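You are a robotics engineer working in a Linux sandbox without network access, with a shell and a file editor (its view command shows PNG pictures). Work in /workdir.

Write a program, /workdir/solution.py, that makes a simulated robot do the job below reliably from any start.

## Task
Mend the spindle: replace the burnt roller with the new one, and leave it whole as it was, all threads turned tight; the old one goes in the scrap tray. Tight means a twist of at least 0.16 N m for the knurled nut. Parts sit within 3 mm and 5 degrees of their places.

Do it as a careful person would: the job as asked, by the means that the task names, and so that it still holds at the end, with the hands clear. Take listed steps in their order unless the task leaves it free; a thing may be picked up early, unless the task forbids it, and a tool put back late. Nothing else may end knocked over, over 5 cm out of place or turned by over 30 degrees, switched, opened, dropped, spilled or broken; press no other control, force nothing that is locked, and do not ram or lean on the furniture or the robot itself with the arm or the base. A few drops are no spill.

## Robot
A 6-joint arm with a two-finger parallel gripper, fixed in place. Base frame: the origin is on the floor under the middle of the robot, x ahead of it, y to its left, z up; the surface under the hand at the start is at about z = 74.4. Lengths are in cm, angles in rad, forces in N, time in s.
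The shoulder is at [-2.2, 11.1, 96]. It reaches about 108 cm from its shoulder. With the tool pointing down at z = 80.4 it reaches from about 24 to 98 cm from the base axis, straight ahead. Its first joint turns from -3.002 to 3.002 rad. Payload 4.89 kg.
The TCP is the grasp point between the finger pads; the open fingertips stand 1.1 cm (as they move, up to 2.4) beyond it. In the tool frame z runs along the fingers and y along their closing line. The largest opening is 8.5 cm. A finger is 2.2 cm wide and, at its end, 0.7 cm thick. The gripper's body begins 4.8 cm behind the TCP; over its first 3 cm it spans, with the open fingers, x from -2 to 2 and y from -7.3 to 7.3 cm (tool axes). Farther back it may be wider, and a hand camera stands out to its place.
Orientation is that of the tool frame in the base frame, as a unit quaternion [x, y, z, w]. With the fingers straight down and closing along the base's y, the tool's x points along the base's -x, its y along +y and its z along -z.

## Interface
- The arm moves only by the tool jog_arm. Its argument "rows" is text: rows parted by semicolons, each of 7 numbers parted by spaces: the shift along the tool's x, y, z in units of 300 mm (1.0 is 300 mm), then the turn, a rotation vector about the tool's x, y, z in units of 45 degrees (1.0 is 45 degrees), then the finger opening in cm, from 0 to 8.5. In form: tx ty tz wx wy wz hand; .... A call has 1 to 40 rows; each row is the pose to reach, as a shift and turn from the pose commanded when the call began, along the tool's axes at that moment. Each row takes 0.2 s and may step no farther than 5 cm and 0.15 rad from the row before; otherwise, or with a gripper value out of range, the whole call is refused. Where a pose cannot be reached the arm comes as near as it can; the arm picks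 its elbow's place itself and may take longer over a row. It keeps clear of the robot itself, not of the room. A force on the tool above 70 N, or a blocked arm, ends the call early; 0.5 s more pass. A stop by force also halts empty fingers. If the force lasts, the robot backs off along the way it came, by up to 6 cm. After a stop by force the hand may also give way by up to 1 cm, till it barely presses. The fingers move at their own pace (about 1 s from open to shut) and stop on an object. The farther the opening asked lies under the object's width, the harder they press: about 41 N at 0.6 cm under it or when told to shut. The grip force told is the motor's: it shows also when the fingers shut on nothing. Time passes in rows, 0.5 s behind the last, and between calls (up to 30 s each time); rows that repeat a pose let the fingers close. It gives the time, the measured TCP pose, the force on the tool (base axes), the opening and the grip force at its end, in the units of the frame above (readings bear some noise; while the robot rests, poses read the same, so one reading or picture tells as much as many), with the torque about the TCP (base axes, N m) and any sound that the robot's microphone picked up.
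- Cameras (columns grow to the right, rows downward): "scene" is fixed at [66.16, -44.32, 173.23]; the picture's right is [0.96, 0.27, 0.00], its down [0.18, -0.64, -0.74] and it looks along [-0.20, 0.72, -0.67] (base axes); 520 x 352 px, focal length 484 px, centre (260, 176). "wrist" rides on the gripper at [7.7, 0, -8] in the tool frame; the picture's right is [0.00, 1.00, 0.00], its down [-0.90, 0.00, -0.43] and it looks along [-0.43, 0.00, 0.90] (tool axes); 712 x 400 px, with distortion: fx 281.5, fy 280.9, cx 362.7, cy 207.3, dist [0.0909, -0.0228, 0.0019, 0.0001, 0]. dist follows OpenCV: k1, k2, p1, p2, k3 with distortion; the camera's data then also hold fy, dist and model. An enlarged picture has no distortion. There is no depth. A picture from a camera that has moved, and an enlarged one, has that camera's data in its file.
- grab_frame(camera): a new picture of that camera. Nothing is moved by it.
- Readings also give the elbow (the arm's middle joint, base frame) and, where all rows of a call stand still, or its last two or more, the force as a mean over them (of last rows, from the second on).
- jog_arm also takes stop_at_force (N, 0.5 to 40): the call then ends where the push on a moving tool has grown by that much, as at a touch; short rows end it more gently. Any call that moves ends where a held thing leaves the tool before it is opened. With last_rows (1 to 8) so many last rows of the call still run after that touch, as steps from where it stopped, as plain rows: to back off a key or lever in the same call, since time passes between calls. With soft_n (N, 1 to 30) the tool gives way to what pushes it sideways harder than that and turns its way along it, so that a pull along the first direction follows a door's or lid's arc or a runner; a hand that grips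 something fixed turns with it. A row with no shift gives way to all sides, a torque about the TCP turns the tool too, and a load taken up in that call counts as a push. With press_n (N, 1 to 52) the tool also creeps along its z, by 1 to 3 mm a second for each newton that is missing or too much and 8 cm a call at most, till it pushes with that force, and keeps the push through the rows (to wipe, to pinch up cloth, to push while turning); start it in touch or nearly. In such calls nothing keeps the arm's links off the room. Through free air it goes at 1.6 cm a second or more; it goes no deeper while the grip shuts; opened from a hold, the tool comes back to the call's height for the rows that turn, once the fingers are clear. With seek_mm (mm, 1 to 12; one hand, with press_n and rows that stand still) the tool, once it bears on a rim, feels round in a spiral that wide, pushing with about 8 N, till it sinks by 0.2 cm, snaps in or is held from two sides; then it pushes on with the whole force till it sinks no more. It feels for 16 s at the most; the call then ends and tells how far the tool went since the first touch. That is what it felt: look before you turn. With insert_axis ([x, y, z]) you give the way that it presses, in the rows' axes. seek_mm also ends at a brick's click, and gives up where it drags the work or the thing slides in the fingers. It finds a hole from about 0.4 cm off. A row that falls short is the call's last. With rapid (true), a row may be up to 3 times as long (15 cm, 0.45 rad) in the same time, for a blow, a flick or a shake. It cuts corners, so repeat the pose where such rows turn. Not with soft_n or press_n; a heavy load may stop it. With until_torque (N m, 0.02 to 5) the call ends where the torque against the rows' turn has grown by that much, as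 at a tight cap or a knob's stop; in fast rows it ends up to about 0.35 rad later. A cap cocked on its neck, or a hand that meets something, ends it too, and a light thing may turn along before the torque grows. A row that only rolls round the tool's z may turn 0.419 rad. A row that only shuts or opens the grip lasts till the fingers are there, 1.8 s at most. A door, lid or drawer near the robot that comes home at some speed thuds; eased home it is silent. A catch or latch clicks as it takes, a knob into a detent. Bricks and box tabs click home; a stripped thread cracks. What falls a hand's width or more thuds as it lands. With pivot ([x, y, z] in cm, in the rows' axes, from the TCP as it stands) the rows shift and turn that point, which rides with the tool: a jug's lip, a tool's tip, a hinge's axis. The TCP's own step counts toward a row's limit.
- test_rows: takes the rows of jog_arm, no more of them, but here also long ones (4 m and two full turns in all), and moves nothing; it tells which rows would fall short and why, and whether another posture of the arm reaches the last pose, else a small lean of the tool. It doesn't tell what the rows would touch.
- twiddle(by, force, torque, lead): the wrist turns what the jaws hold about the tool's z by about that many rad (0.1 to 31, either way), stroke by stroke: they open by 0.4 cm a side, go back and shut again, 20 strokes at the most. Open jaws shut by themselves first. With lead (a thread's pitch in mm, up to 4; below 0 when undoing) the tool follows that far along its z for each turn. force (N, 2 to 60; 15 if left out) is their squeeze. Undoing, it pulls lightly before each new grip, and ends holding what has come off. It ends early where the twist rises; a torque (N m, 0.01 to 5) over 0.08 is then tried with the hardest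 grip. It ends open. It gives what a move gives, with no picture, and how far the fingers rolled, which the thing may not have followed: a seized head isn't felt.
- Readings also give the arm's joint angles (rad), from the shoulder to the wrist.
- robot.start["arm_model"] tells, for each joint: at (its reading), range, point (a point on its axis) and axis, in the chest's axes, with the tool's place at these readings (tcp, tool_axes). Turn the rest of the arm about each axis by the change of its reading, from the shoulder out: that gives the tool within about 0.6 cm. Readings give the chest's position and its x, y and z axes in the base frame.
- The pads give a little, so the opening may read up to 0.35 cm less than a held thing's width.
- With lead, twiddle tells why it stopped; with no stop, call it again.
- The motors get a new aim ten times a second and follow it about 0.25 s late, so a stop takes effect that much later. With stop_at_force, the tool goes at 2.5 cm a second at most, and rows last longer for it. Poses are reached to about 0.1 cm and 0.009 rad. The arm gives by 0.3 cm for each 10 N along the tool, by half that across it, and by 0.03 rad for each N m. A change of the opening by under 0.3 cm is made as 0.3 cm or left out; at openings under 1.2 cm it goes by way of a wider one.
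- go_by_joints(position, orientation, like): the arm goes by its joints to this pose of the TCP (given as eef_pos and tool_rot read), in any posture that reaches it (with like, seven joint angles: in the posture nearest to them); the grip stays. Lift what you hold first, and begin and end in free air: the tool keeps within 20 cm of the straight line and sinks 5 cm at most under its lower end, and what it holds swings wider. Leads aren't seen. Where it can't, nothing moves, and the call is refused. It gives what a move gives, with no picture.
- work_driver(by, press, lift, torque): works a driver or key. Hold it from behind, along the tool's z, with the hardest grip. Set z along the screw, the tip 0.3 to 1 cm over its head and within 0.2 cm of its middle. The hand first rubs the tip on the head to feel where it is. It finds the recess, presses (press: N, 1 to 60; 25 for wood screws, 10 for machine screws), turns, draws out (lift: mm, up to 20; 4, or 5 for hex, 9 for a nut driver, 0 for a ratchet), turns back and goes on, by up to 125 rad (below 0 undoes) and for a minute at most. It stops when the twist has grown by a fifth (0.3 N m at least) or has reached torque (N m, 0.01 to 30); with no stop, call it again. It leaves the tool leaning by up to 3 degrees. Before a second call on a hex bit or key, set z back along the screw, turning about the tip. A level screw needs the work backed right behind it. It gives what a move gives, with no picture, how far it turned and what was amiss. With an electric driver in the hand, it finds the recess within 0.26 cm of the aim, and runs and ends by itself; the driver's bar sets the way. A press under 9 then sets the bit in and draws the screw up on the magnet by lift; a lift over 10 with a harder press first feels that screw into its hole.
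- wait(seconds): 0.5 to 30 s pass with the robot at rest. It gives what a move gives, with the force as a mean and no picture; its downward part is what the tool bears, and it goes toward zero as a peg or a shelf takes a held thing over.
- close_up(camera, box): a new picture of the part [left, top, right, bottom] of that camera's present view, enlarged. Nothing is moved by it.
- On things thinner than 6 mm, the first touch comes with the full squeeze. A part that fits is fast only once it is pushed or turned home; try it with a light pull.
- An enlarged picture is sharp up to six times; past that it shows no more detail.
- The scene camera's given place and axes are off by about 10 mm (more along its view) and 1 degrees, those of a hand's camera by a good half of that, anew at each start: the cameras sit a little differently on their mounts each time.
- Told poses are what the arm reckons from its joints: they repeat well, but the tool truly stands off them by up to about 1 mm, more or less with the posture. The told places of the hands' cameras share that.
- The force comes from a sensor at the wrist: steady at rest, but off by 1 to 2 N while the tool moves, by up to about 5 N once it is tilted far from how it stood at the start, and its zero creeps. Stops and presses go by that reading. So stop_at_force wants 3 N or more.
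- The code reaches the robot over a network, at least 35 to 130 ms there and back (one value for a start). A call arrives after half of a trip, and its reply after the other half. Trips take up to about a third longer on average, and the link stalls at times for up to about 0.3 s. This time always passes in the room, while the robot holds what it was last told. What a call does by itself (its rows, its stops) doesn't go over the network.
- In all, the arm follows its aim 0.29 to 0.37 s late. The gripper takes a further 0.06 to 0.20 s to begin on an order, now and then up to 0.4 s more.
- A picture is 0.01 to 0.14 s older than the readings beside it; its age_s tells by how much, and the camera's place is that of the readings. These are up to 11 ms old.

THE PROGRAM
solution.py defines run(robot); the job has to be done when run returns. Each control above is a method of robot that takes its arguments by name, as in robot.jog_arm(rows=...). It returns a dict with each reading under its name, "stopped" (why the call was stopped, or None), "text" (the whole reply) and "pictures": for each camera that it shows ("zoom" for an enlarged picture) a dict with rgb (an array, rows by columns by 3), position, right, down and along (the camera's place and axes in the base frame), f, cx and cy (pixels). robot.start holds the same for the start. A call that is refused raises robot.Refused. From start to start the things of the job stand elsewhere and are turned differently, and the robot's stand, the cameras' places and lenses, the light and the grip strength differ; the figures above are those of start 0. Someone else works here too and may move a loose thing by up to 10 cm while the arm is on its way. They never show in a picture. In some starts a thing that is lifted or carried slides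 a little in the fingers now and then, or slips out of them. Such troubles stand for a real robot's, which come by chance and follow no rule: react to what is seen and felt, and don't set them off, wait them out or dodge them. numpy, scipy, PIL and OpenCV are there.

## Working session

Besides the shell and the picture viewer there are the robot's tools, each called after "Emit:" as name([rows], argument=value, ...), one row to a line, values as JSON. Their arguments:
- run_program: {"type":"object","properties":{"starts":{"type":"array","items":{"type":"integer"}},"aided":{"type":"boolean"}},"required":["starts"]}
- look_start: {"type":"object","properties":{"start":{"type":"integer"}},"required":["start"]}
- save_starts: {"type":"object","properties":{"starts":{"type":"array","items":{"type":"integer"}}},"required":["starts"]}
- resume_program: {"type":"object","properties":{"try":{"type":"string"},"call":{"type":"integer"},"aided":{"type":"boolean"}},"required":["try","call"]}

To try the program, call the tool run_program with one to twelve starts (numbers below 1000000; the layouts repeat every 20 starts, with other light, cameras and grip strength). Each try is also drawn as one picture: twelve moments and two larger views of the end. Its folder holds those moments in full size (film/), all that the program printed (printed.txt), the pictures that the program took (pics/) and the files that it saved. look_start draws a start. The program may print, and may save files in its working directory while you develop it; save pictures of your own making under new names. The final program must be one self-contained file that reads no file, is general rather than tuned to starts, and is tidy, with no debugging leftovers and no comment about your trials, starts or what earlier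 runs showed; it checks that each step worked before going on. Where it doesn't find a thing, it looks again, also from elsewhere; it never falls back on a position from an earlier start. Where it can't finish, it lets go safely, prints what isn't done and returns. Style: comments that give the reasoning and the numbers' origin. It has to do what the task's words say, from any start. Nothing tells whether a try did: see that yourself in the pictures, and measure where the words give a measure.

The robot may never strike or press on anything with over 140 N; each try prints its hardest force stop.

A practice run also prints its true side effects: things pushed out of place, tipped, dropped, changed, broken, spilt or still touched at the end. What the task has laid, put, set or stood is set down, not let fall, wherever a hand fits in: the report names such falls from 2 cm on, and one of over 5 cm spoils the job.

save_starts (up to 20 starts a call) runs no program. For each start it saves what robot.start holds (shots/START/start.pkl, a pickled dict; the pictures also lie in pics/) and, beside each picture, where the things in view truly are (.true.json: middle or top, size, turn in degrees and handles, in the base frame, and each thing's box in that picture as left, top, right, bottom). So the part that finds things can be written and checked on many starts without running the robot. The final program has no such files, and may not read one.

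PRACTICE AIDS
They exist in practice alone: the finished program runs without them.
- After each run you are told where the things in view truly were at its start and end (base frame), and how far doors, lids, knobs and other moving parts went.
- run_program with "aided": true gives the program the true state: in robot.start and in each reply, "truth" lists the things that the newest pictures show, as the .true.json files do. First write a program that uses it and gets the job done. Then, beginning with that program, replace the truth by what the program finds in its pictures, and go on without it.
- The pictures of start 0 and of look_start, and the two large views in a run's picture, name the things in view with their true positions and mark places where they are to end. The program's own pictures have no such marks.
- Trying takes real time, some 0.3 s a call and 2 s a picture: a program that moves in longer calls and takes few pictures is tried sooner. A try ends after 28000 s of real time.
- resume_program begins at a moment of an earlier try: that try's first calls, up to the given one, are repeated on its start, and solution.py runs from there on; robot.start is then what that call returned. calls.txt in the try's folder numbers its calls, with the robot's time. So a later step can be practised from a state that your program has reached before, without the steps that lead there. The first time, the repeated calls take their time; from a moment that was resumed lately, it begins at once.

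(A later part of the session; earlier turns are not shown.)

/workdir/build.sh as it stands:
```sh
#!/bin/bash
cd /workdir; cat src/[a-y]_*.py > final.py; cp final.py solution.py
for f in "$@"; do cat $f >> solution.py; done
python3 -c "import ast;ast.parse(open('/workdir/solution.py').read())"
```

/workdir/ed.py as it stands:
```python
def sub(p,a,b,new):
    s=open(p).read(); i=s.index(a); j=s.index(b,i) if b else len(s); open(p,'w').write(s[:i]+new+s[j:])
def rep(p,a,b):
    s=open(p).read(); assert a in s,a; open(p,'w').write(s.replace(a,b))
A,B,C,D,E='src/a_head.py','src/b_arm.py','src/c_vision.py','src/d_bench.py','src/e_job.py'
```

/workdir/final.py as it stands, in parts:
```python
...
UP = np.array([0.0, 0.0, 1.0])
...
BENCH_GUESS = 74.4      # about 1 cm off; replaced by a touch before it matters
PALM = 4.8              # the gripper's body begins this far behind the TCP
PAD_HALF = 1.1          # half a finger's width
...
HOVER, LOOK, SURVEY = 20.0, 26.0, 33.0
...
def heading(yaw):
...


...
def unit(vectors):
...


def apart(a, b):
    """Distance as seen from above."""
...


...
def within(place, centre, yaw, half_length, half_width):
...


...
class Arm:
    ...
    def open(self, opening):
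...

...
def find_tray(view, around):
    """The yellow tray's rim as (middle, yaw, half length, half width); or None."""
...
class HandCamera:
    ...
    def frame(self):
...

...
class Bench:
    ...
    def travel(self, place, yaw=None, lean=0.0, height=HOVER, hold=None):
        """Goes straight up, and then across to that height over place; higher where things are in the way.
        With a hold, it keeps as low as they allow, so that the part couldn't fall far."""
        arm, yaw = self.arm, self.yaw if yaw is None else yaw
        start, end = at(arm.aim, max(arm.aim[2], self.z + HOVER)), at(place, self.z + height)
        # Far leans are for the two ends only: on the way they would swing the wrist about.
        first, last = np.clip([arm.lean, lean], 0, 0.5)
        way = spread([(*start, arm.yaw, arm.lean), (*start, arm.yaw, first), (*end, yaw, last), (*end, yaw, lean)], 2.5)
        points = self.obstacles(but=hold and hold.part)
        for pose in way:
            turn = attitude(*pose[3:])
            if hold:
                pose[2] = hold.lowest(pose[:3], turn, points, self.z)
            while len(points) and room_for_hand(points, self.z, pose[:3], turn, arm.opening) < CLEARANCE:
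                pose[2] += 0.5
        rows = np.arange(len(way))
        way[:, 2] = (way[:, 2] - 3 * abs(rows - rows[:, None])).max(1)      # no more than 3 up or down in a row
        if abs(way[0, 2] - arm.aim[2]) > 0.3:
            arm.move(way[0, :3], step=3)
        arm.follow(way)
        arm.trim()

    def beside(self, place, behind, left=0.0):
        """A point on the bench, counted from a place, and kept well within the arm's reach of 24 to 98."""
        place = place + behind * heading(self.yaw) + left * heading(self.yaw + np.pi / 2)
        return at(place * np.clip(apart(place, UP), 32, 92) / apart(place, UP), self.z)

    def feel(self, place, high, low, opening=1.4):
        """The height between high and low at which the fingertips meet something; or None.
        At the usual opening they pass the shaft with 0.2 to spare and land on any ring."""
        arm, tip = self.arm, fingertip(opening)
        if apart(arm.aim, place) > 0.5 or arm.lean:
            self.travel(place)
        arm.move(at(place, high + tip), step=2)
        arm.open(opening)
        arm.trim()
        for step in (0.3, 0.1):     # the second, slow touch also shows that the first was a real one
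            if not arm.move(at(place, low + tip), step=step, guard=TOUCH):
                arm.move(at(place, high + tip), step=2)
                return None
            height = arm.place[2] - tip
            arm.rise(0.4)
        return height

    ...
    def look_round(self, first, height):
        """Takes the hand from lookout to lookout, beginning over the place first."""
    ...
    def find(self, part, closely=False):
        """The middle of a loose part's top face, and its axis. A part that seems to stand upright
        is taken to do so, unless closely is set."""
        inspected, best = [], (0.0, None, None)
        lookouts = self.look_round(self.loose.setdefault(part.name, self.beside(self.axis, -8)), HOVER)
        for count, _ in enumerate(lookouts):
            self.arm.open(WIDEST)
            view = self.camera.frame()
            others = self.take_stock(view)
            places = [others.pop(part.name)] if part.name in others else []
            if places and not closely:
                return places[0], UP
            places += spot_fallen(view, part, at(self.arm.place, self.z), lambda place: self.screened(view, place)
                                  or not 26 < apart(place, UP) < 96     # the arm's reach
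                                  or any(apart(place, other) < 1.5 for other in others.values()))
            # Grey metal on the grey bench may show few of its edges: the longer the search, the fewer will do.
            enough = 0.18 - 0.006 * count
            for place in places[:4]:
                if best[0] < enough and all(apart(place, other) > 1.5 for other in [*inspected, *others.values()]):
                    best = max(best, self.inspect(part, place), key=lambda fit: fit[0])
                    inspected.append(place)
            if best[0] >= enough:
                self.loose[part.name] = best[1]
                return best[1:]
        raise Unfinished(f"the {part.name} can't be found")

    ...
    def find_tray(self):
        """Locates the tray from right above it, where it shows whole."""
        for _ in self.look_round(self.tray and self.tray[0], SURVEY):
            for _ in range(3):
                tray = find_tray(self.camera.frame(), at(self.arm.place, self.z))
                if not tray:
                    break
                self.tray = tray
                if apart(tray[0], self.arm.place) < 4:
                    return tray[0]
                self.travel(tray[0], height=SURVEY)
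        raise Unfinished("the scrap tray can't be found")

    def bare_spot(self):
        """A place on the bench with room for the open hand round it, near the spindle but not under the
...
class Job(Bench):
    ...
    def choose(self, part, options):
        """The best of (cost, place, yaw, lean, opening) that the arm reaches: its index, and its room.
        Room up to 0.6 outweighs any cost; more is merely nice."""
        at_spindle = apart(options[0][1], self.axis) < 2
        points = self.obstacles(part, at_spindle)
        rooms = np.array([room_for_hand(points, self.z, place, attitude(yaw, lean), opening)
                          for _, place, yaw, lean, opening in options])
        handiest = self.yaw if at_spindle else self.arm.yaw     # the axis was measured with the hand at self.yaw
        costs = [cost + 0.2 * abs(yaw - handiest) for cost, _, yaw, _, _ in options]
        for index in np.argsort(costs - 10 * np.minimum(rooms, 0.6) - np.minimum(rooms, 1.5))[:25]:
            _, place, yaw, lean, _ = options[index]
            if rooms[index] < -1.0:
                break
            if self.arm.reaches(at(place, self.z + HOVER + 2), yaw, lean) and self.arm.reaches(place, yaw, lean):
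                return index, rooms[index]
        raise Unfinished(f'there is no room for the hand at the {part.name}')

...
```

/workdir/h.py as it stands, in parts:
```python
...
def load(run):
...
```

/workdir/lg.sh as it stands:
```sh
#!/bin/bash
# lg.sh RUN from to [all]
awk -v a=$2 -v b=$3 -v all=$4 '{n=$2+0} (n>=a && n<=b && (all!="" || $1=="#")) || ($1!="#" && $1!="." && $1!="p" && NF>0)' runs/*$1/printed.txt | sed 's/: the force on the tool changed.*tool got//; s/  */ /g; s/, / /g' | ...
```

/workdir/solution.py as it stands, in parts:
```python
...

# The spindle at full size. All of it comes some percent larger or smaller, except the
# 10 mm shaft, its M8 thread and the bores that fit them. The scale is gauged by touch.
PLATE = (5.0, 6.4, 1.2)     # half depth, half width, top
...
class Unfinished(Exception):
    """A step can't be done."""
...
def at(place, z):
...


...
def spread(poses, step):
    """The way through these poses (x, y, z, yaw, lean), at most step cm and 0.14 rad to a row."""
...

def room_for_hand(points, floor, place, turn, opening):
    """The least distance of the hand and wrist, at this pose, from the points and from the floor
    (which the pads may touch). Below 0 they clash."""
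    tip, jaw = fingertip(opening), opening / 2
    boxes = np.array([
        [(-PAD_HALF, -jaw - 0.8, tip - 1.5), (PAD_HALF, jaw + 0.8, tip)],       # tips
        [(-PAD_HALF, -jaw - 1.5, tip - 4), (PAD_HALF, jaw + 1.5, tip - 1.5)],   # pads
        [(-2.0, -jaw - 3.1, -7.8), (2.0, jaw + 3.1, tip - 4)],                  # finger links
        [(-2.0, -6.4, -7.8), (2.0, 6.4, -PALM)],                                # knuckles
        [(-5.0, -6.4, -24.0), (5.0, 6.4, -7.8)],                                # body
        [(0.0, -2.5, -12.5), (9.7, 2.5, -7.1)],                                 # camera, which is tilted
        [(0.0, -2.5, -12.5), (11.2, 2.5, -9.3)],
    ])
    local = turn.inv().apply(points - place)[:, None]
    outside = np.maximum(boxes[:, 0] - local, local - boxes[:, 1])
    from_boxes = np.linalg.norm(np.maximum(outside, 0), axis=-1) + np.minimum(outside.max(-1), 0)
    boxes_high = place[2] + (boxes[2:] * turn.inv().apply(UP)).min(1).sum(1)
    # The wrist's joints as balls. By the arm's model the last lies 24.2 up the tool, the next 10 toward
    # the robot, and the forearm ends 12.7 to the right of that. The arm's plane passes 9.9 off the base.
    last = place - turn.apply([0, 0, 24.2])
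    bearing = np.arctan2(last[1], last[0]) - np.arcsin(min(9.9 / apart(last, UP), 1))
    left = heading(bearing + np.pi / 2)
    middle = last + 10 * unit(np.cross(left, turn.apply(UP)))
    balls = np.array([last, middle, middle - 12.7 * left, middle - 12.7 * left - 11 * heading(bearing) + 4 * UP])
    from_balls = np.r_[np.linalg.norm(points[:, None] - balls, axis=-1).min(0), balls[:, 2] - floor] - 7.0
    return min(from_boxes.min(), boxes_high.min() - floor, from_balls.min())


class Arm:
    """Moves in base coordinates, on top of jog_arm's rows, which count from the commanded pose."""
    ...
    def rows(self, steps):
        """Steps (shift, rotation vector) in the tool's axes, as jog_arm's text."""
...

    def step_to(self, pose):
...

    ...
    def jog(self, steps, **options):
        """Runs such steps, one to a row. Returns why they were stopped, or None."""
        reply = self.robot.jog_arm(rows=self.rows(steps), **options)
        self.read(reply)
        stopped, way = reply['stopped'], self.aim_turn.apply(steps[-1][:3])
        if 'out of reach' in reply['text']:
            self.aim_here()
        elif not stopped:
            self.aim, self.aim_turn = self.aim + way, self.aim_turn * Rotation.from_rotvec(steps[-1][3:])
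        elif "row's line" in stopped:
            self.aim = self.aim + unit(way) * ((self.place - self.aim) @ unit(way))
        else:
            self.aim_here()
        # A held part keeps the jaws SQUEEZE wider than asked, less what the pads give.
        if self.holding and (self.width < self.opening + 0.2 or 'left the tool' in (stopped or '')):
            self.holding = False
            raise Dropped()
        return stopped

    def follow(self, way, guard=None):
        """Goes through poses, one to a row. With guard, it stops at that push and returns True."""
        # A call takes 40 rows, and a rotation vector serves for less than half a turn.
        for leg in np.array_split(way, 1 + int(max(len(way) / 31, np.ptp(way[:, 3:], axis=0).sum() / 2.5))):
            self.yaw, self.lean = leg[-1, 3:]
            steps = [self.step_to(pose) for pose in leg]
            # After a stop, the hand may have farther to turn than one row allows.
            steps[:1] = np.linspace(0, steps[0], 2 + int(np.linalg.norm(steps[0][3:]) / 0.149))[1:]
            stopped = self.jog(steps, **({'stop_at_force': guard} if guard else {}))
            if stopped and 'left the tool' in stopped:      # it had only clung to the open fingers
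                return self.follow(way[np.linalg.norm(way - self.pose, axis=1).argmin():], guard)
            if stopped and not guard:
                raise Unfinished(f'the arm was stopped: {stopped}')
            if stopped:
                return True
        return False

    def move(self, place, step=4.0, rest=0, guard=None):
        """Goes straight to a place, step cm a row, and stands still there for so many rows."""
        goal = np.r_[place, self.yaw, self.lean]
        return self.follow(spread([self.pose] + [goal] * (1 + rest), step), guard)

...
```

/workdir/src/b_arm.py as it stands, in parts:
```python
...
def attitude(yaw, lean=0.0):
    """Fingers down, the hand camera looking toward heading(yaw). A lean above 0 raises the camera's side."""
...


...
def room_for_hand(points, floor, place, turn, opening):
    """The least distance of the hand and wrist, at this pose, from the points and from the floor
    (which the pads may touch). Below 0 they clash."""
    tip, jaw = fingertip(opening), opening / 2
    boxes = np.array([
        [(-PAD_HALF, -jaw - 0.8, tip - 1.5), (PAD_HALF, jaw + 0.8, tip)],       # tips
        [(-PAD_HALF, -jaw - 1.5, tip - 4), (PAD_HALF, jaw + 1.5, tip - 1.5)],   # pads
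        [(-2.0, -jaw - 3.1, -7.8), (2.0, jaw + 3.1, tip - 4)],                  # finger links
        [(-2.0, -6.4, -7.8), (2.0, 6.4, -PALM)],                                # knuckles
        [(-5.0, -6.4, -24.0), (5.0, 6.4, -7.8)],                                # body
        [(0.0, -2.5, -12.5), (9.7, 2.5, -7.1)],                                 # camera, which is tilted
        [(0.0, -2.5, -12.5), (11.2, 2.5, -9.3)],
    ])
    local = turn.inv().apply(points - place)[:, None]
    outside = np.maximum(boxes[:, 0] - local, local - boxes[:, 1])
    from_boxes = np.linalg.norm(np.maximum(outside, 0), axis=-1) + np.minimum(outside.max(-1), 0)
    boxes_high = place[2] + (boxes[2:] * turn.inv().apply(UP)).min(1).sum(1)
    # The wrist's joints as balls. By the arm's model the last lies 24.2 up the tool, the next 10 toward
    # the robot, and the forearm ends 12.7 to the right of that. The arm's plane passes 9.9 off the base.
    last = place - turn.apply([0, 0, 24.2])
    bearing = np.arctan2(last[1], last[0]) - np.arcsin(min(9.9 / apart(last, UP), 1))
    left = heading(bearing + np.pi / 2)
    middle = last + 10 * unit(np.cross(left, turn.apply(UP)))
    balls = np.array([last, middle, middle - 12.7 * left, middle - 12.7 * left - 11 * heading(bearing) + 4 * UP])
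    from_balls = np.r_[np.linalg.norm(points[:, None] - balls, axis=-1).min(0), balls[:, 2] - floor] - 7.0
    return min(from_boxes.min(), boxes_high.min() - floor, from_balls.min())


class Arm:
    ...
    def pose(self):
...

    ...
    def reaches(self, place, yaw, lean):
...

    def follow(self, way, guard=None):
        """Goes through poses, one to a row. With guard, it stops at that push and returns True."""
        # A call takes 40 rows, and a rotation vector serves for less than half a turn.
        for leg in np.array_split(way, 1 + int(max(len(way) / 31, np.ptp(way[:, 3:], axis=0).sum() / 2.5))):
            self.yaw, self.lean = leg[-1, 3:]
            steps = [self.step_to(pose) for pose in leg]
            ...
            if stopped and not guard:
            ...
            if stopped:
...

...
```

Emit:
run_program(starts=[135,136,137,138], aided=true)

```text
start 135: the program ran to its end; ended at 911 s after 548 calls; force stops 0; side effects: taper roller on the floor; picture: runs/019_start135/film.png
truly, at the start (base frame, cm): new roller middle [50.5, 40.0, 75.5], turned -53.0 degrees; guide flange middle [58.5, 31.2, 82.5], turned -51.0 degrees; brass spacer middle [58.5, 31.2, 84.1], turned -51.0 degrees; toothed pulley middle [58.5, 31.2, 85.6], turned -51.0 degrees; knurled nut middle [58.5, 31.2, 87.3], turned -51.0 degrees; burnt roller middle [58.5, 31.2, 80.4], turned -51.0 degrees; scrap tray top [67.6, 11.7, 74.5], turned -48.0 degrees; scrap tray middle [67.6, 11.7, 75.6], turned -48.0 degrees
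truly, at the end (base frame, cm): new roller middle [-298.4, -161.4, 2.6], turned -139.0 degrees; guide flange middle [53.5, 6.6, 74.9], turned -49.0 degrees; brass spacer middle [43.3, 23.3, 74.9], turned -5.0 degrees; toothed pulley middle [37.1, 30.7, 74.9], turned -36.0 degrees; knurled nut middle [48.8, 15.5, 75.0], turned 49.0 degrees; burnt roller middle [67.6, 11.7, 75.8], turned -119.0 degrees; scrap tray top [67.6, 11.7, 74.5], turned -48.0 degrees
                                                                                                                                                                                                                                                                                                                                                                                                                                                                                                                                                                                                                                                                                                                                                                                                                                                                                                                                                                                                                                                                                                                                                                                                                                                                                                                                                                                                                                                                                                                                                                                                                                                                                                                                                                                                                                                                                                                                                                                                               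                                                                                                                                                                                                                                                 
SUMMARY calls 548 t 910.6 todo 4 twist 0 scatter 0.014 [knurl 0,10cm,z0.8@123] after_drop:knurl@123 [tooth 0,10cm,z0.7@200] after_drop:tooth@200 after_drop:tooth@234 [brass 90,18cm,z1.0@296] after_drop:brass@296 search36:brass@306 [burnt 0,10cm,z1.3@448] after_drop:burnt@448 [new r 90,392cm,z-71.6@507] after_drop:new@507

start 136: the program ran to its end; ended at 1098 s after 660 calls; force stops 0; side effects: none; picture: runs/019_start136/film.png
truly, at the start (base frame, cm): new roller middle [55.3, 19.3, 76.1], turned 20.0 degrees; guide flange middle [62.6, 28.9, 82.8], turned -59.0 degrees; toothed pulley middle [62.6, 28.9, 85.9], turned -59.0 degrees; knurled nut middle [62.6, 28.9, 87.6], turned 87.0 degrees; burnt roller middle [62.6, 28.9, 80.8], turned -59.0 degrees; scrap tray top [69.5, 3.4, 75.1], turned -59.0 degrees
truly, at the end (base frame, cm): new roller middle [62.5, 28.8, 80.8], turned 43.0 degrees; guide flange middle [62.6, 28.9, 82.8], turned -81.0 degrees; brass spacer middle [62.6, 28.9, 84.4], turned -125.0 degrees; toothed pulley middle [62.6, 28.9, 85.9], turned -59.0 degrees; knurled nut middle [62.6, 28.9, 87.5], turned 87.0 degrees; burnt roller middle [69.5, 3.5, 76.4], turned -76.0 degrees; scrap tray top [69.5, 3.4, 75.1], turned -59.0 degrees; scrap tray middle [69.5, 3.4, 76.3], turned -59.0 degrees; leaflet middle [91.5, 34.2, 88.0], turned -49.0 degrees
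                                                                                                                                                                                                                                                                                                                                                                                                                                                                                                                                                                                                                                                                                                                                                                                                                                                                                                                                                                                                                                                                                                                                                                                                                                                                                                                                                                                                                                                                                                                                                                                                                                                                                                                                                                                                                                                                                                                                                                                                                                                                                                                                                                                                                                                                                                                         
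SUMMARY calls 660 t 1097.8 todo 0 twist (0.26 0.00) scatter 0.022 [knurl 90,17cm,z1.5@118] after_drop:knurl@118 [brass 0,17cm,z0.7@255] after_drop:brass@255 [guide 180,13cm,z0.7@317] after_drop:guide@317 [burnt 0,15cm,z1.3@414] after_drop:burnt@414 pecks3:knurl@594

start 137: the program ran to its end; ended at 643 s after 402 calls; force stops 0; side effects: none; picture: runs/019_start137/film.png
truly, at the start (base frame, cm): new roller middle [51.9, 63.2, 75.0], turned -62.0 degrees; guide flange middle [48.3, 54.8, 81.7], turned -39.0 degrees; brass spacer middle [48.3, 54.8, 83.2], turned -39.0 degrees; toothed pulley middle [48.3, 54.8, 84.7], turned -39.0 degrees; knurled nut middle [48.3, 54.8, 86.4], turned -39.0 degrees; burnt roller middle [48.3, 54.8, 79.7], turned -39.0 degrees; scrap tray top [54.3, 39.5, 74.0], turned -74.0 degrees; scrap tray middle [54.3, 39.5, 75.1], turned -74.0 degrees
truly, at the end (base frame, cm): new roller middle [53.7, 64.0, 76.0], turned -89.0 degrees; brass spacer middle [41.3, 31.9, 74.4], turned -38.0 degrees; knurled nut middle [37.0, 41.0, 74.5], turned 51.0 degrees; burnt roller middle [54.2, 39.5, 75.3], turned -71.0 degrees; scrap tray top [54.3, 39.5, 74.0], turned -74.0 degrees; leaflet middle [72.9, 71.4, 86.9], turned -37.0 degrees; scrap tray middle [54.3, 39.5, 75.1], turned -74.0 degrees
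                                                                                                                                                                                                                                                                                                                                                                                                                                                                                                                                                                                                                                                                                                                                                                                                                                                                                                                                                                                                                                                                                                                                                                                                                                                                                                                                                                                                                                                                                                                                                                                                                                                                                                                                                                                                                                                                                                                                                                                                                                                                                                                                                                                                                                                                                                                                                                               
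SUMMARY calls 401 t 642.8 todo 4 twist 0 scatter 0.018 [tooth 0,10cm,z0.7@162] after_drop:tooth@162 [guide 180,32cm,z0.7@251] after_drop:guide@251 after_drop:burnt@347 [new r 90,11cm,z2.3@397] after_drop:new@397

start 138: the program ran to its end; ended at 1046 s after 659 calls; force stops 0; side effects: none; picture: runs/019_start138/film.png
truly, at the start (base frame, cm): new roller middle [31.3, 55.3, 76.1], turned 127.0 degrees; guide flange middle [43.0, 57.3, 82.7], turned -31.0 degrees; brass spacer middle [43.0, 57.3, 84.2], turned -31.0 degrees; toothed pulley middle [43.0, 57.3, 85.7], turned -31.0 degrees; knurled nut middle [43.0, 57.3, 87.3], turned -31.0 degrees; burnt roller middle [43.0, 57.3, 80.7], turned -31.0 degrees; scrap tray top [59.7, 48.0, 75.2], turned -54.0 degrees; scrap tray middle [59.7, 48.0, 76.4], turned -54.0 degrees; leaflet middle [65.7, 71.0, 88.1], turned -37.0 degrees
truly, at the end (base frame, cm): new roller middle [43.0, 57.3, 80.7], turned 127.0 degrees; guide flange middle [43.0, 57.3, 82.7], turned -31.0 degrees; brass spacer middle [43.0, 57.3, 84.2], turned 122.0 degrees; toothed pulley middle [43.0, 57.3, 85.7], turned -38.0 degrees; knurled nut middle [43.0, 57.3, 87.3], turned -154.0 degrees; burnt roller middle [59.7, 48.1, 76.5], turned -30.0 degrees; scrap tray top [59.7, 48.0, 75.2], turned -54.0 degrees; scrap tray middle [59.7, 48.0, 76.4], turned -54.0 degrees; leaflet middle [65.7, 71.0, 88.1], turned -37.0 degrees
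                                                                                                                                                                                                                                                                                                                                                                                                                                                                                                                                                                                                                                                                                                                                                                                                                                                                                                                                                                                                                                                                                                                                                                                                                                                                                                                                                                                                                                                                                                                                                                                                                                                                                                                                                                                                                                                                                                                                                                                                                                                                                                                                                                                                                                                                                                                                                            
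SUMMARY calls 659 t 1045.7 todo 0 twist (0.28 0.22) scatter 0.014 [knurl 13,6cm,z10.3@117] after_drop:knurl@117 search36:knurl@128 search16:knurl@188 [brass 0,21cm,z0.7@320] after_drop:brass@320 search24:brass@330 pecks3:knurl@567
```

```bash
cd /workdir && ./lg.sh 019_start137 392 405 all | cut -c1-220 | head -30; grep STATE runs/019_start137/printed.txt; grep -h 'Stopped' runs/019_start135/printed.txt
```

```text
 p 392 zoom
# 392 sight -> [51.94 63.3 76.35] TRUE [51.9 63.2 75.0] [73.7 76.3] 0
# 392 fit ()
 . 393 628.6 [52.16 63.46 81.05] q6 -0.091 F [0.3 -1.2 -1.4] T [0.11 0.09 -0.05] w 4.64 30.6
 . 394 629.8 [52.6 64.36 81.19] q6 -0.086 F [0.3 -0.5 -1.2] T [0.03 0.07 -0.03] w 4.64 31.5
 . 395 631.3 [52.6 64.36 81.19] q6 -0.086 F [0.6 -1.0 -0.3] T [0.11 0.11 -0.07] w 7.05 0.0
 . 396 634.9 [52.6 64.36 81.19] q6 -0.086 F [0.4 -0.7 -0.3] T [0.07 0.07 -0.04] w 7.05 0.0
 p 397 scene
# 397 after_drop (new roller)
 . 398 637.6 [52.6 64.36 81.19] q6 -0.086 F [0.2 -0.9 -0.1] T [0.09 0.05 -0.04] w 7.05 0.0
 . 399 638.6 [52.6 64.36 81.19] q6 -0.086 F [0.3 -1.1 -0.5] T [0.1 0.07 -0.05] w 6.16 0.1
# 399 on_shaft (new roller)
# 399 feel ([48.35 54.8 73.72] 89.21 80.63)
 . 400 639.7 [52.42 64.13 83.69] q6 -0.086 F [0.6 -1.1 -0.8] T [0.09 0.12 -0.06] w 6.16 0.1 out of reach approached as far as the arm can: row 2 (row 2: joint 3 at its end (1 is at the shoulder); short by 2.5 cm and 0.0 
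Stopped as row 1 steps farther than a row can; nothing moved. Not done: fit the new roller; put the other rings back; tighten the nut; leave the burnt roller in the scrap tray.
 . 401 642.8 [52.35 64.15 106.73] q6 -0.122 F [0.4 -0.1 0.0] T [0.0 0.08 -0.01] w 6.16 0.1
SUMMARY calls 401 t 642.8 todo 4 twist 0 scatter 0.018 [tooth 0,10cm,z0.7@162] after_drop:tooth@162 [guide 180,32cm,z0.7@251] after_drop:guide@251 after_drop:burnt@347 [new r 90,11cm,z2.3@397] after_drop:new@397
# STATE (73.72 0.94 [48.35 54.8  73.72] 0.90 ([67.18 63.9  73.72] 0.93) ([54.2  39.46 76.72] 0.28 7.06 7.19) 86.79)
Stopped, as the new roller can't be found. Not done: fit the new roller; put the other rings back; tighten the nut; leave the burnt roller in the scrap tray.
```

```bash
cd /workdir && grep -h 'out of reach' runs/01[5-9]*/printed.txt | cut -c1-330 | head; grep -n -A3 '^400' runs/019_start137/calls.txt | cut -c1-600; ./lg.sh 019_start137 380 391 all | cut -c1-120
```

```text
   . 403 682.5 [43.57, 79.16, 100.76] q6 0.051 F [1.1, -0.9, 0.3] T [0.13, 0.15, -0.01] w 8.51 0.1 out of reach, approached as far as the arm can: row 23 (row 23: joint 3 at its end (1 is at the shoulder); short by 2.5 cm and 0.0 rad)
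   . 400 639.7 [52.42, 64.13, 83.69] q6 -0.086 F [0.6, -1.1, -0.8] T [0.09, 0.12, -0.06] w 6.16 0.1 out of reach, approached as far as the arm can: row 2 (row 2: joint 3 at its end (1 is at the shoulder); short by 2.5 cm and 0.0 rad)
400:400 639.7 s jog_arm
401-401 642.8 s jog_arm
 . 380 614.0 [51.78 63.26 93.68] q6 -0.129 F [0.0 -0.1 -0.2] T [0.0 0.04 0.0] w 6.16 0.0
 . 381 615.3 [51.79 63.25 93.7] q6 -0.129 F [0.9 -0.3 0.1] T [0.03 0.16 0.0] w 8.51 0.0
 p 382 wrist
# 382 take_stock ()
# 382 take_stock -> {new roller[51.91 63.25 76.35]}
# 382 find -> ([51.91 63.25 76.35] [0. 0. 1.]) TRUE [51.9 63.2 75.0] [73.7 76.3] 0
# 382 approach 
# 382 choose 
# 384 choose -> (83 2.66)
 . 385 618.2 [52.01 63.35 93.7] q6 -0.089 F [0.3 -0.8 -0.5] T [0.07 0.08 -0.03] w 8.51 0.0
 . 386 619.5 [52.02 63.32 93.7] q6 -0.089 F [0.6 -0.9 0.0] T [0.12 0.09 -0.05] w 6.23 0.1
# 386 approach -> Hold(0.88 0.44 0.44 4.68 0.00)
 . 387 621.8 [52.11 63.47 81.38] q6 -0.089 F [0.2 -1.1 -0.9] T [0.09 0.08 -0.04] w 6.23 0.1
# 387 sight (new roller [51.91 63.25 76.35] 1.50)
 p 388 zoom
# 388 sight -> [51.92 63.29 76.35] TRUE [51.9 63.2 75.0] [73.7 76.3] 0
# 388 grip (Hold(0.88 0.44 0.44 4.68 0.00) [51.92 63.29 76.35])
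 . 389 623.6 [52.1 63.56 79.01] q6 -0.089 F [0.8 -0.8 -0.5] T [0.07 0.13 -0.05] w 6.23 0.2
 . 390 625.7 [52.18 63.57 76.36] q6 -0.089 F [0.8 -0.4 -0.6] T [0.02 0.13 -0.03] w 6.23 0.1
 . 391 627.4 [52.17 63.57 76.37] q6 -0.089 F [0.7 -1.1 -0.2] T [0.14 0.12 -0.06] w 4.64 30.2
# 391 grip -> True hang [0.33 0. 0.18]
# 391 sight (new roller [51.92 63.29 76.35] 0.80)
Stopped as row 1 steps farther than a row can; nothing moved. Not done: fit the new roller; put the other rings back; ti
SUMMARY calls 401 t 642.8 todo 4 twist 0 scatter 0.018 [tooth 0,10cm,z0.7@162] after_drop:tooth@162 [guide 180,32cm,z0.7
```

```bash
cd /workdir && python3 - <<'E'
from ed import *
sub(B,"        stopped, way = reply['stopped']","        elif \"row's line\"",'''        stopped = reply['stopped'] or (FELL_SHORT if FELL_SHORT in reply['text'] else None)
        way = self.aim_turn.apply(steps[-1][:3])
        if not stopped:
            self.aim, self.aim_turn = self.aim + way, self.aim_turn * Rotation.from_rotvec(steps[-1][3:])
''')
rep(B,"'left the tool' in (stopped or '')","LOST in (stopped or '')")
sub(B,"    def follow(self","    def move(self",'''    def follow(self, way, guard=None, tries=3):
        """Goes through poses, one to a row. With guard, it stops at that push and returns True."""
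        # A call takes 40 rows, and a rotation vector serves for less than half a turn.
        for leg in np.array_split(way, 1 + int(max(len(way) / 31, np.ptp(way[:, 3:], axis=0).sum() / 2.5))):
            self.yaw, self.lean = leg[-1, 3:]
            steps = [self.step_to(pose) for pose in leg]
            # After a stop, the first pose may be farther off than one row goes.
            steps[:1] = np.linspace(0, steps[0], 2 + int(rows_for(steps[0])))[1:]
            stopped = self.jog(steps, **({'stop_at_force': guard} if guard else {}))
            if stopped and (FELL_SHORT in stopped or LOST in stopped):
                # Something had only clung to the open fingers, or the arm wants shorter rows.
                rest = way[np.argmin([rows_for(self.step_to(pose)) for pose in way]):]
                return tries > 1 and self.follow(spread([*rest, rest[-1]], 0.4 * tries), guard, tries - 1)
            if stopped and not guard:
                raise Unfinished(f'the arm was stopped: {stopped}')
            if stopped:
                return True
        return False

''')
rep(B,"def room_for_hand(",'''def rows_for(step):
    """How many of jog_arm's rows, of 5 cm and 0.15 rad at most, a step (shift, rotation vector) takes."""
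    return max(np.linalg.norm(step[:3]) / 4.9, np.linalg.norm(step[3:]) / 0.149)


def room_for_hand(''')
rep(A,"\n# The spindle at full size.","FELL_SHORT, LOST = 'out of reach', 'left the tool'      # words of its replies\n\n# The spindle at full size.")
E
./build.sh; cat >> solution.py <<'E'
def run(robot):
    class Spy:
        start=robot.start
        def jog_arm(s,**k):
            r=robot.jog_arm(**k); print(k['rows'].count(';')+1, r['eef_pos'], r['joint angles'], r['stopped'], [l for l in r['text'].split('\n') if 'reach' in l]); return r
    arm=Arm(Spy()); arm.opening=6.18; arm.lean=np.arcsin(arm.turn.apply([1,0,0])[2]); print(arm.lean)
    arm.move(at(arm.aim,93.72),step=3)
E
```

```text
(no output)
```

Emit:
resume_program(try="019_start137", call=399, aided=true)

```text
start 137: the program ran to its end; ended at 642 s after 3 calls; force stops 0; side effects: none; picture: runs/020_start137/film.png
truly, at the start (base frame, cm): new roller middle [51.9, 63.2, 75.0], turned -62.0 degrees; guide flange middle [48.3, 54.8, 81.7], turned -39.0 degrees; brass spacer middle [48.3, 54.8, 83.2], turned -39.0 degrees; toothed pulley middle [48.3, 54.8, 84.7], turned -39.0 degrees; knurled nut middle [48.3, 54.8, 86.4], turned -39.0 degrees; burnt roller middle [48.3, 54.8, 79.7], turned -39.0 degrees; scrap tray top [54.3, 39.5, 74.0], turned -74.0 degrees; scrap tray middle [54.3, 39.5, 75.1], turned -74.0 degrees
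truly, at the end (base frame, cm): new roller middle [53.7, 64.0, 76.0], turned -89.0 degrees; burnt roller middle [54.2, 39.5, 75.3], turned -71.0 degrees; scrap tray top [54.3, 39.5, 74.0], turned -74.0 degrees; leaflet middle [72.9, 71.4, 86.9], turned -37.0 degrees; scrap tray middle [54.3, 39.5, 75.1], turned -74.0 degrees
0.48783855582955826
5 [52.44, 64.18, 83.7] [0.789, 1.386, 0.0, 0.031, 0.939, 1.616, -0.08] None ['out of reach, approached as far as the arm can: row 2 (row 2: joint 3 at its end (1 is at the shoulder); short by 2.6 cm and 0.0 rad)']
13 [52.43, 64.19, 84.02] [0.789, 1.388, 0.0, 0.021, 0.932, 1.616, -0.082] None ['out of reach, approached as far as the arm can: row 1 (row 1: joint 3 at its end (1 is at the shoulder); short by 0.6 cm and 0.017 rad)']
24 [52.43, 64.07, 84.3] [0.787, 1.384, 0.0, 0.021, 0.927, 1.618, -0.082] None ['out of reach, approached as far as the arm can: row 1 (row 1: joint 3 at its end (1 is at the shoulder); short by 0.7 cm and 0.017 rad)']
```

```bash
cd /workdir && python3 - <<'E'
import pickle
for s in (0,7):
    m=pickle.load(open(f'shots/{s}/start.pkl','rb'))['arm_model']; print(m if s==0 else '')
E
```

```text
{'at': [0.63443, -0.18274, 0.0, 1.84569, 1.66347, 1.5708, 0.63425], 'range': [[-2.96706, 2.96706], [-1.65806, 1.95477], [0.0, 0.0], [0.03491, 2.86234], [-1.15192, 4.76475], [-2.96706, 2.96706], [-3.05433, 3.05433]], 'point': [[6.0, 0.0, 0.0], [-2.18, 11.11, 0.0], [-2.18, 11.11, 0.0], [-0.63, -4.01, 41.79], [30.8, 19.12, 38.18], [23.28, 29.35, 38.18], [31.33, 35.28, 28.19]], 'axis': [[0.0, 0.0, 1.0], [-0.5927, 0.8054, 0.0], [0.0, 0.0, 0.0], [-0.5927, 0.8054, 0.0], [0.5927, -0.8054, 0.0], [-0.8054, -0.5927, -0.0005], [0.0004, 0.0002, -1.0]], 'slides': [False, False, False, False, False, False, False], 'tcp': [31.34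, 35.28, 13.98], 'tool_axes': [[-1.0, -0.0002, -0.0004], [-0.0002, 1.0, 0.0002], [0.0004, 0.0002, -1.0]]}
```

```bash
cd /workdir && python3 - <<'E'
from ed import *
sub(B,"    # The wrist's joints as balls.","    from_balls =",'''    balls = wrist_joints(place, turn)
''')
rep(B,"def room_for_hand(",'''def wrist_joints(place, turn):
    """The three joints of the wrist, and a point on the forearm. By the arm's model the last joint lies
    24.2 up the tool, in a plane that passes 13.4 off the shoulder's axis; the next is 10 toward the robot,
    and the forearm ends 12.7 to the right of that."""
    last = place - turn.apply([0, 0, 24.2])
    x, y, _ = last - SHOULDER
    bearing = np.arctan2(y, x) - np.arcsin(min(13.4 / np.hypot(x, y), 1))
    left = heading(bearing + np.pi / 2)
    middle = last + 10 * unit(np.cross(left, turn.apply(UP)))
    return np.array([last, middle, middle - 12.7 * left, middle - 12.7 * left - 11 * heading(bearing) + 4 * UP])


def too_far(place, turn):
    """Upper arm and forearm are 81.7 long together; 0.7 of that stays in hand."""
    return np.linalg.norm(wrist_joints(place, turn)[2] - SHOULDER) > 81.0


def room_for_hand(''')
rep(A,"PALM = 4.8 ","SHOULDER = np.array([6.0, 0.0, 96.0])   # where the first two joints' axes cross\nPALM = 4.8 ")
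sub(B,"    def follow(self","        \"\"\"Goes through","    def follow(self, way, guard=None):\n")
sub(B,"            if stopped and (FELL_SHORT","            if stopped and not guard:",'''            if stopped and LOST in stopped:     # it had only clung to the open fingers
                return self.follow(way[np.argmin([rows_for(self.step_to(pose)) for pose in way]):], guard)
''')
rep(D,'''                pose[2] += 0.5
''','''                pose[2] += 0.5
''')
rep(D,'''        if abs(way[0, 2] - arm.aim[2]) > 0.3:''','''        for pose in way:    # high up, the arm reaches less far
            while too_far(pose[:3], attitude(*pose[3:])):
                pose[:2] -= 0.3 * unit(pose[:2] - SHOULDER[:2])
        if abs(way[0, 2] - arm.aim[2]) > 0.3:''')
sub(D,'''        """A point on the bench, counted from a place''',"    def feel(",'''        """A point on the bench, counted from a place, and kept well off the 24 that the arm can't reach within."""
        place = place + behind * heading(self.yaw) + left * heading(self.yaw + np.pi / 2)
        return at(place * max(32 / apart(place, UP), 1), self.z)

''')
rep(D,"or not 26 < apart(place, UP) < 96     # the arm's reach","or apart(place, UP) < 26 or too_far(place, attitude(0))")
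sub(D,"        for _ in self.look_round(self.tray and","        raise Unfinished(\"the scrap tray",'''        for _ in self.look_round(self.tray and self.tray[0], SURVEY):
            aim = self.arm.place
            for _ in range(3):
                tray = find_tray(self.camera.frame(), at(self.arm.place, self.z))
                if not tray:
                    break
                self.tray = tray
                if apart(tray[0], aim) < 4:
                    return tray[0]
                aim = tray[0]
                self.travel(aim, height=SURVEY)
''')
rep(E,"            if self.arm.reaches(at(place, self.z + HOVER + 2), yaw, lean) and self.arm.reaches(place, yaw, lean):",
"            if not too_far(place + 6 * UP, attitude(yaw, lean)) and self.arm.reaches(place, yaw, lean):")
rep(E,"np.minimum(rooms, 1.5))[:25]:","np.minimum(rooms, 1.5)):")
E
sed -n '/def jog/,/def move/p' src/b_arm.py
```

```text
    def jog(self, steps, **options):
        """Runs such steps, one to a row. Returns why they were stopped, or None."""
        reply = self.robot.jog_arm(rows=self.rows(steps), **options)
        self.read(reply)
        stopped = reply['stopped'] or (FELL_SHORT if FELL_SHORT in reply['text'] else None)
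        way = self.aim_turn.apply(steps[-1][:3])
        if not stopped:
            self.aim, self.aim_turn = self.aim + way, self.aim_turn * Rotation.from_rotvec(steps[-1][3:])
        elif "row's line" in stopped:
            self.aim = self.aim + unit(way) * ((self.place - self.aim) @ unit(way))
        else:
            self.aim_here()
        # A held part keeps the jaws SQUEEZE wider than asked, less what the pads give.
        if self.holding and (self.width < self.opening + 0.2 or LOST in (stopped or '')):
            self.holding = False
            raise Dropped()
        return stopped

    def follow(self, way, guard=None):
        """Goes through poses, one to a row. With guard, it stops at that push and returns True."""
        # A call takes 40 rows, and a rotation vector serves for less than half a turn.
        for leg in np.array_split(way, 1 + int(max(len(way) / 31, np.ptp(way[:, 3:], axis=0).sum() / 2.5))):
            self.yaw, self.lean = leg[-1, 3:]
            steps = [self.step_to(pose) for pose in leg]
            # After a stop, the first pose may be farther off than one row goes.
            steps[:1] = np.linspace(0, steps[0], 2 + int(rows_for(steps[0])))[1:]
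            stopped = self.jog(steps, **({'stop_at_force': guard} if guard else {}))
            if stopped and LOST in stopped:     # it had only clung to the open fingers
                return self.follow(way[np.argmin([rows_for(self.step_to(pose)) for pose in way]):], guard)
            if stopped and not guard:
                raise Unfinished(f'the arm was stopped: {stopped}')
            if stopped:
                return True
        return False

    def move(self, place, step=4.0, rest=0, guard=None):
```

```bash
cd /workdir && cat > rel.py <<'E'
import re,sys,glob
for f in sorted(sum([glob.glob(f'runs/{a}*/printed.txt') for a in sys.argv[1:]],[])):
    out=[];z=None;rel=None
    for l in open(f):
        m=re.match(r'   \. (\d+) \S+ \[\S+ \S+ (\S+)\]',l)
        if m: z=float(m[2])
        m=re.search(r'check_hold -> .*hang \[(.*)\]',l)
        if m: h=[float(x) for x in m[1].split()]
        if 'lower_over_shaft -> True' in l: rel=z
        m=re.search(r'on_shaft -> (\S+)',l)
        if m and rel: out.append('%.2f'%(rel-h[2]-float(m[1]))); rel=None
    print(f[5:17],*out)
E
python3 rel.py 011 015 016 019
```

```text
011_start121 -0.41 -0.01 0.00 0.01 0.76
011_start122
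011_start123 0.60 0.03 0.00 -0.01 0.85
011_start124 -0.37 0.02 0.00 -0.02 1.06
015_start122 -0.07 -0.04 2.50 0.00 0.96
015_start127 -0.16 0.02 0.02 0.04 0.94
015_start128 -0.06 -0.01 0.01 0.01 0.72
016_start129 -0.11 0.03 0.01 0.03
016_start130 -0.10 0.01 -0.03 0.06 0.76
019_start135
019_start136 -0.10 0.01 0.01 0.02 0.93
019_start137
019_start138 -0.14 -0.02 0.00 -0.01 0.70
```

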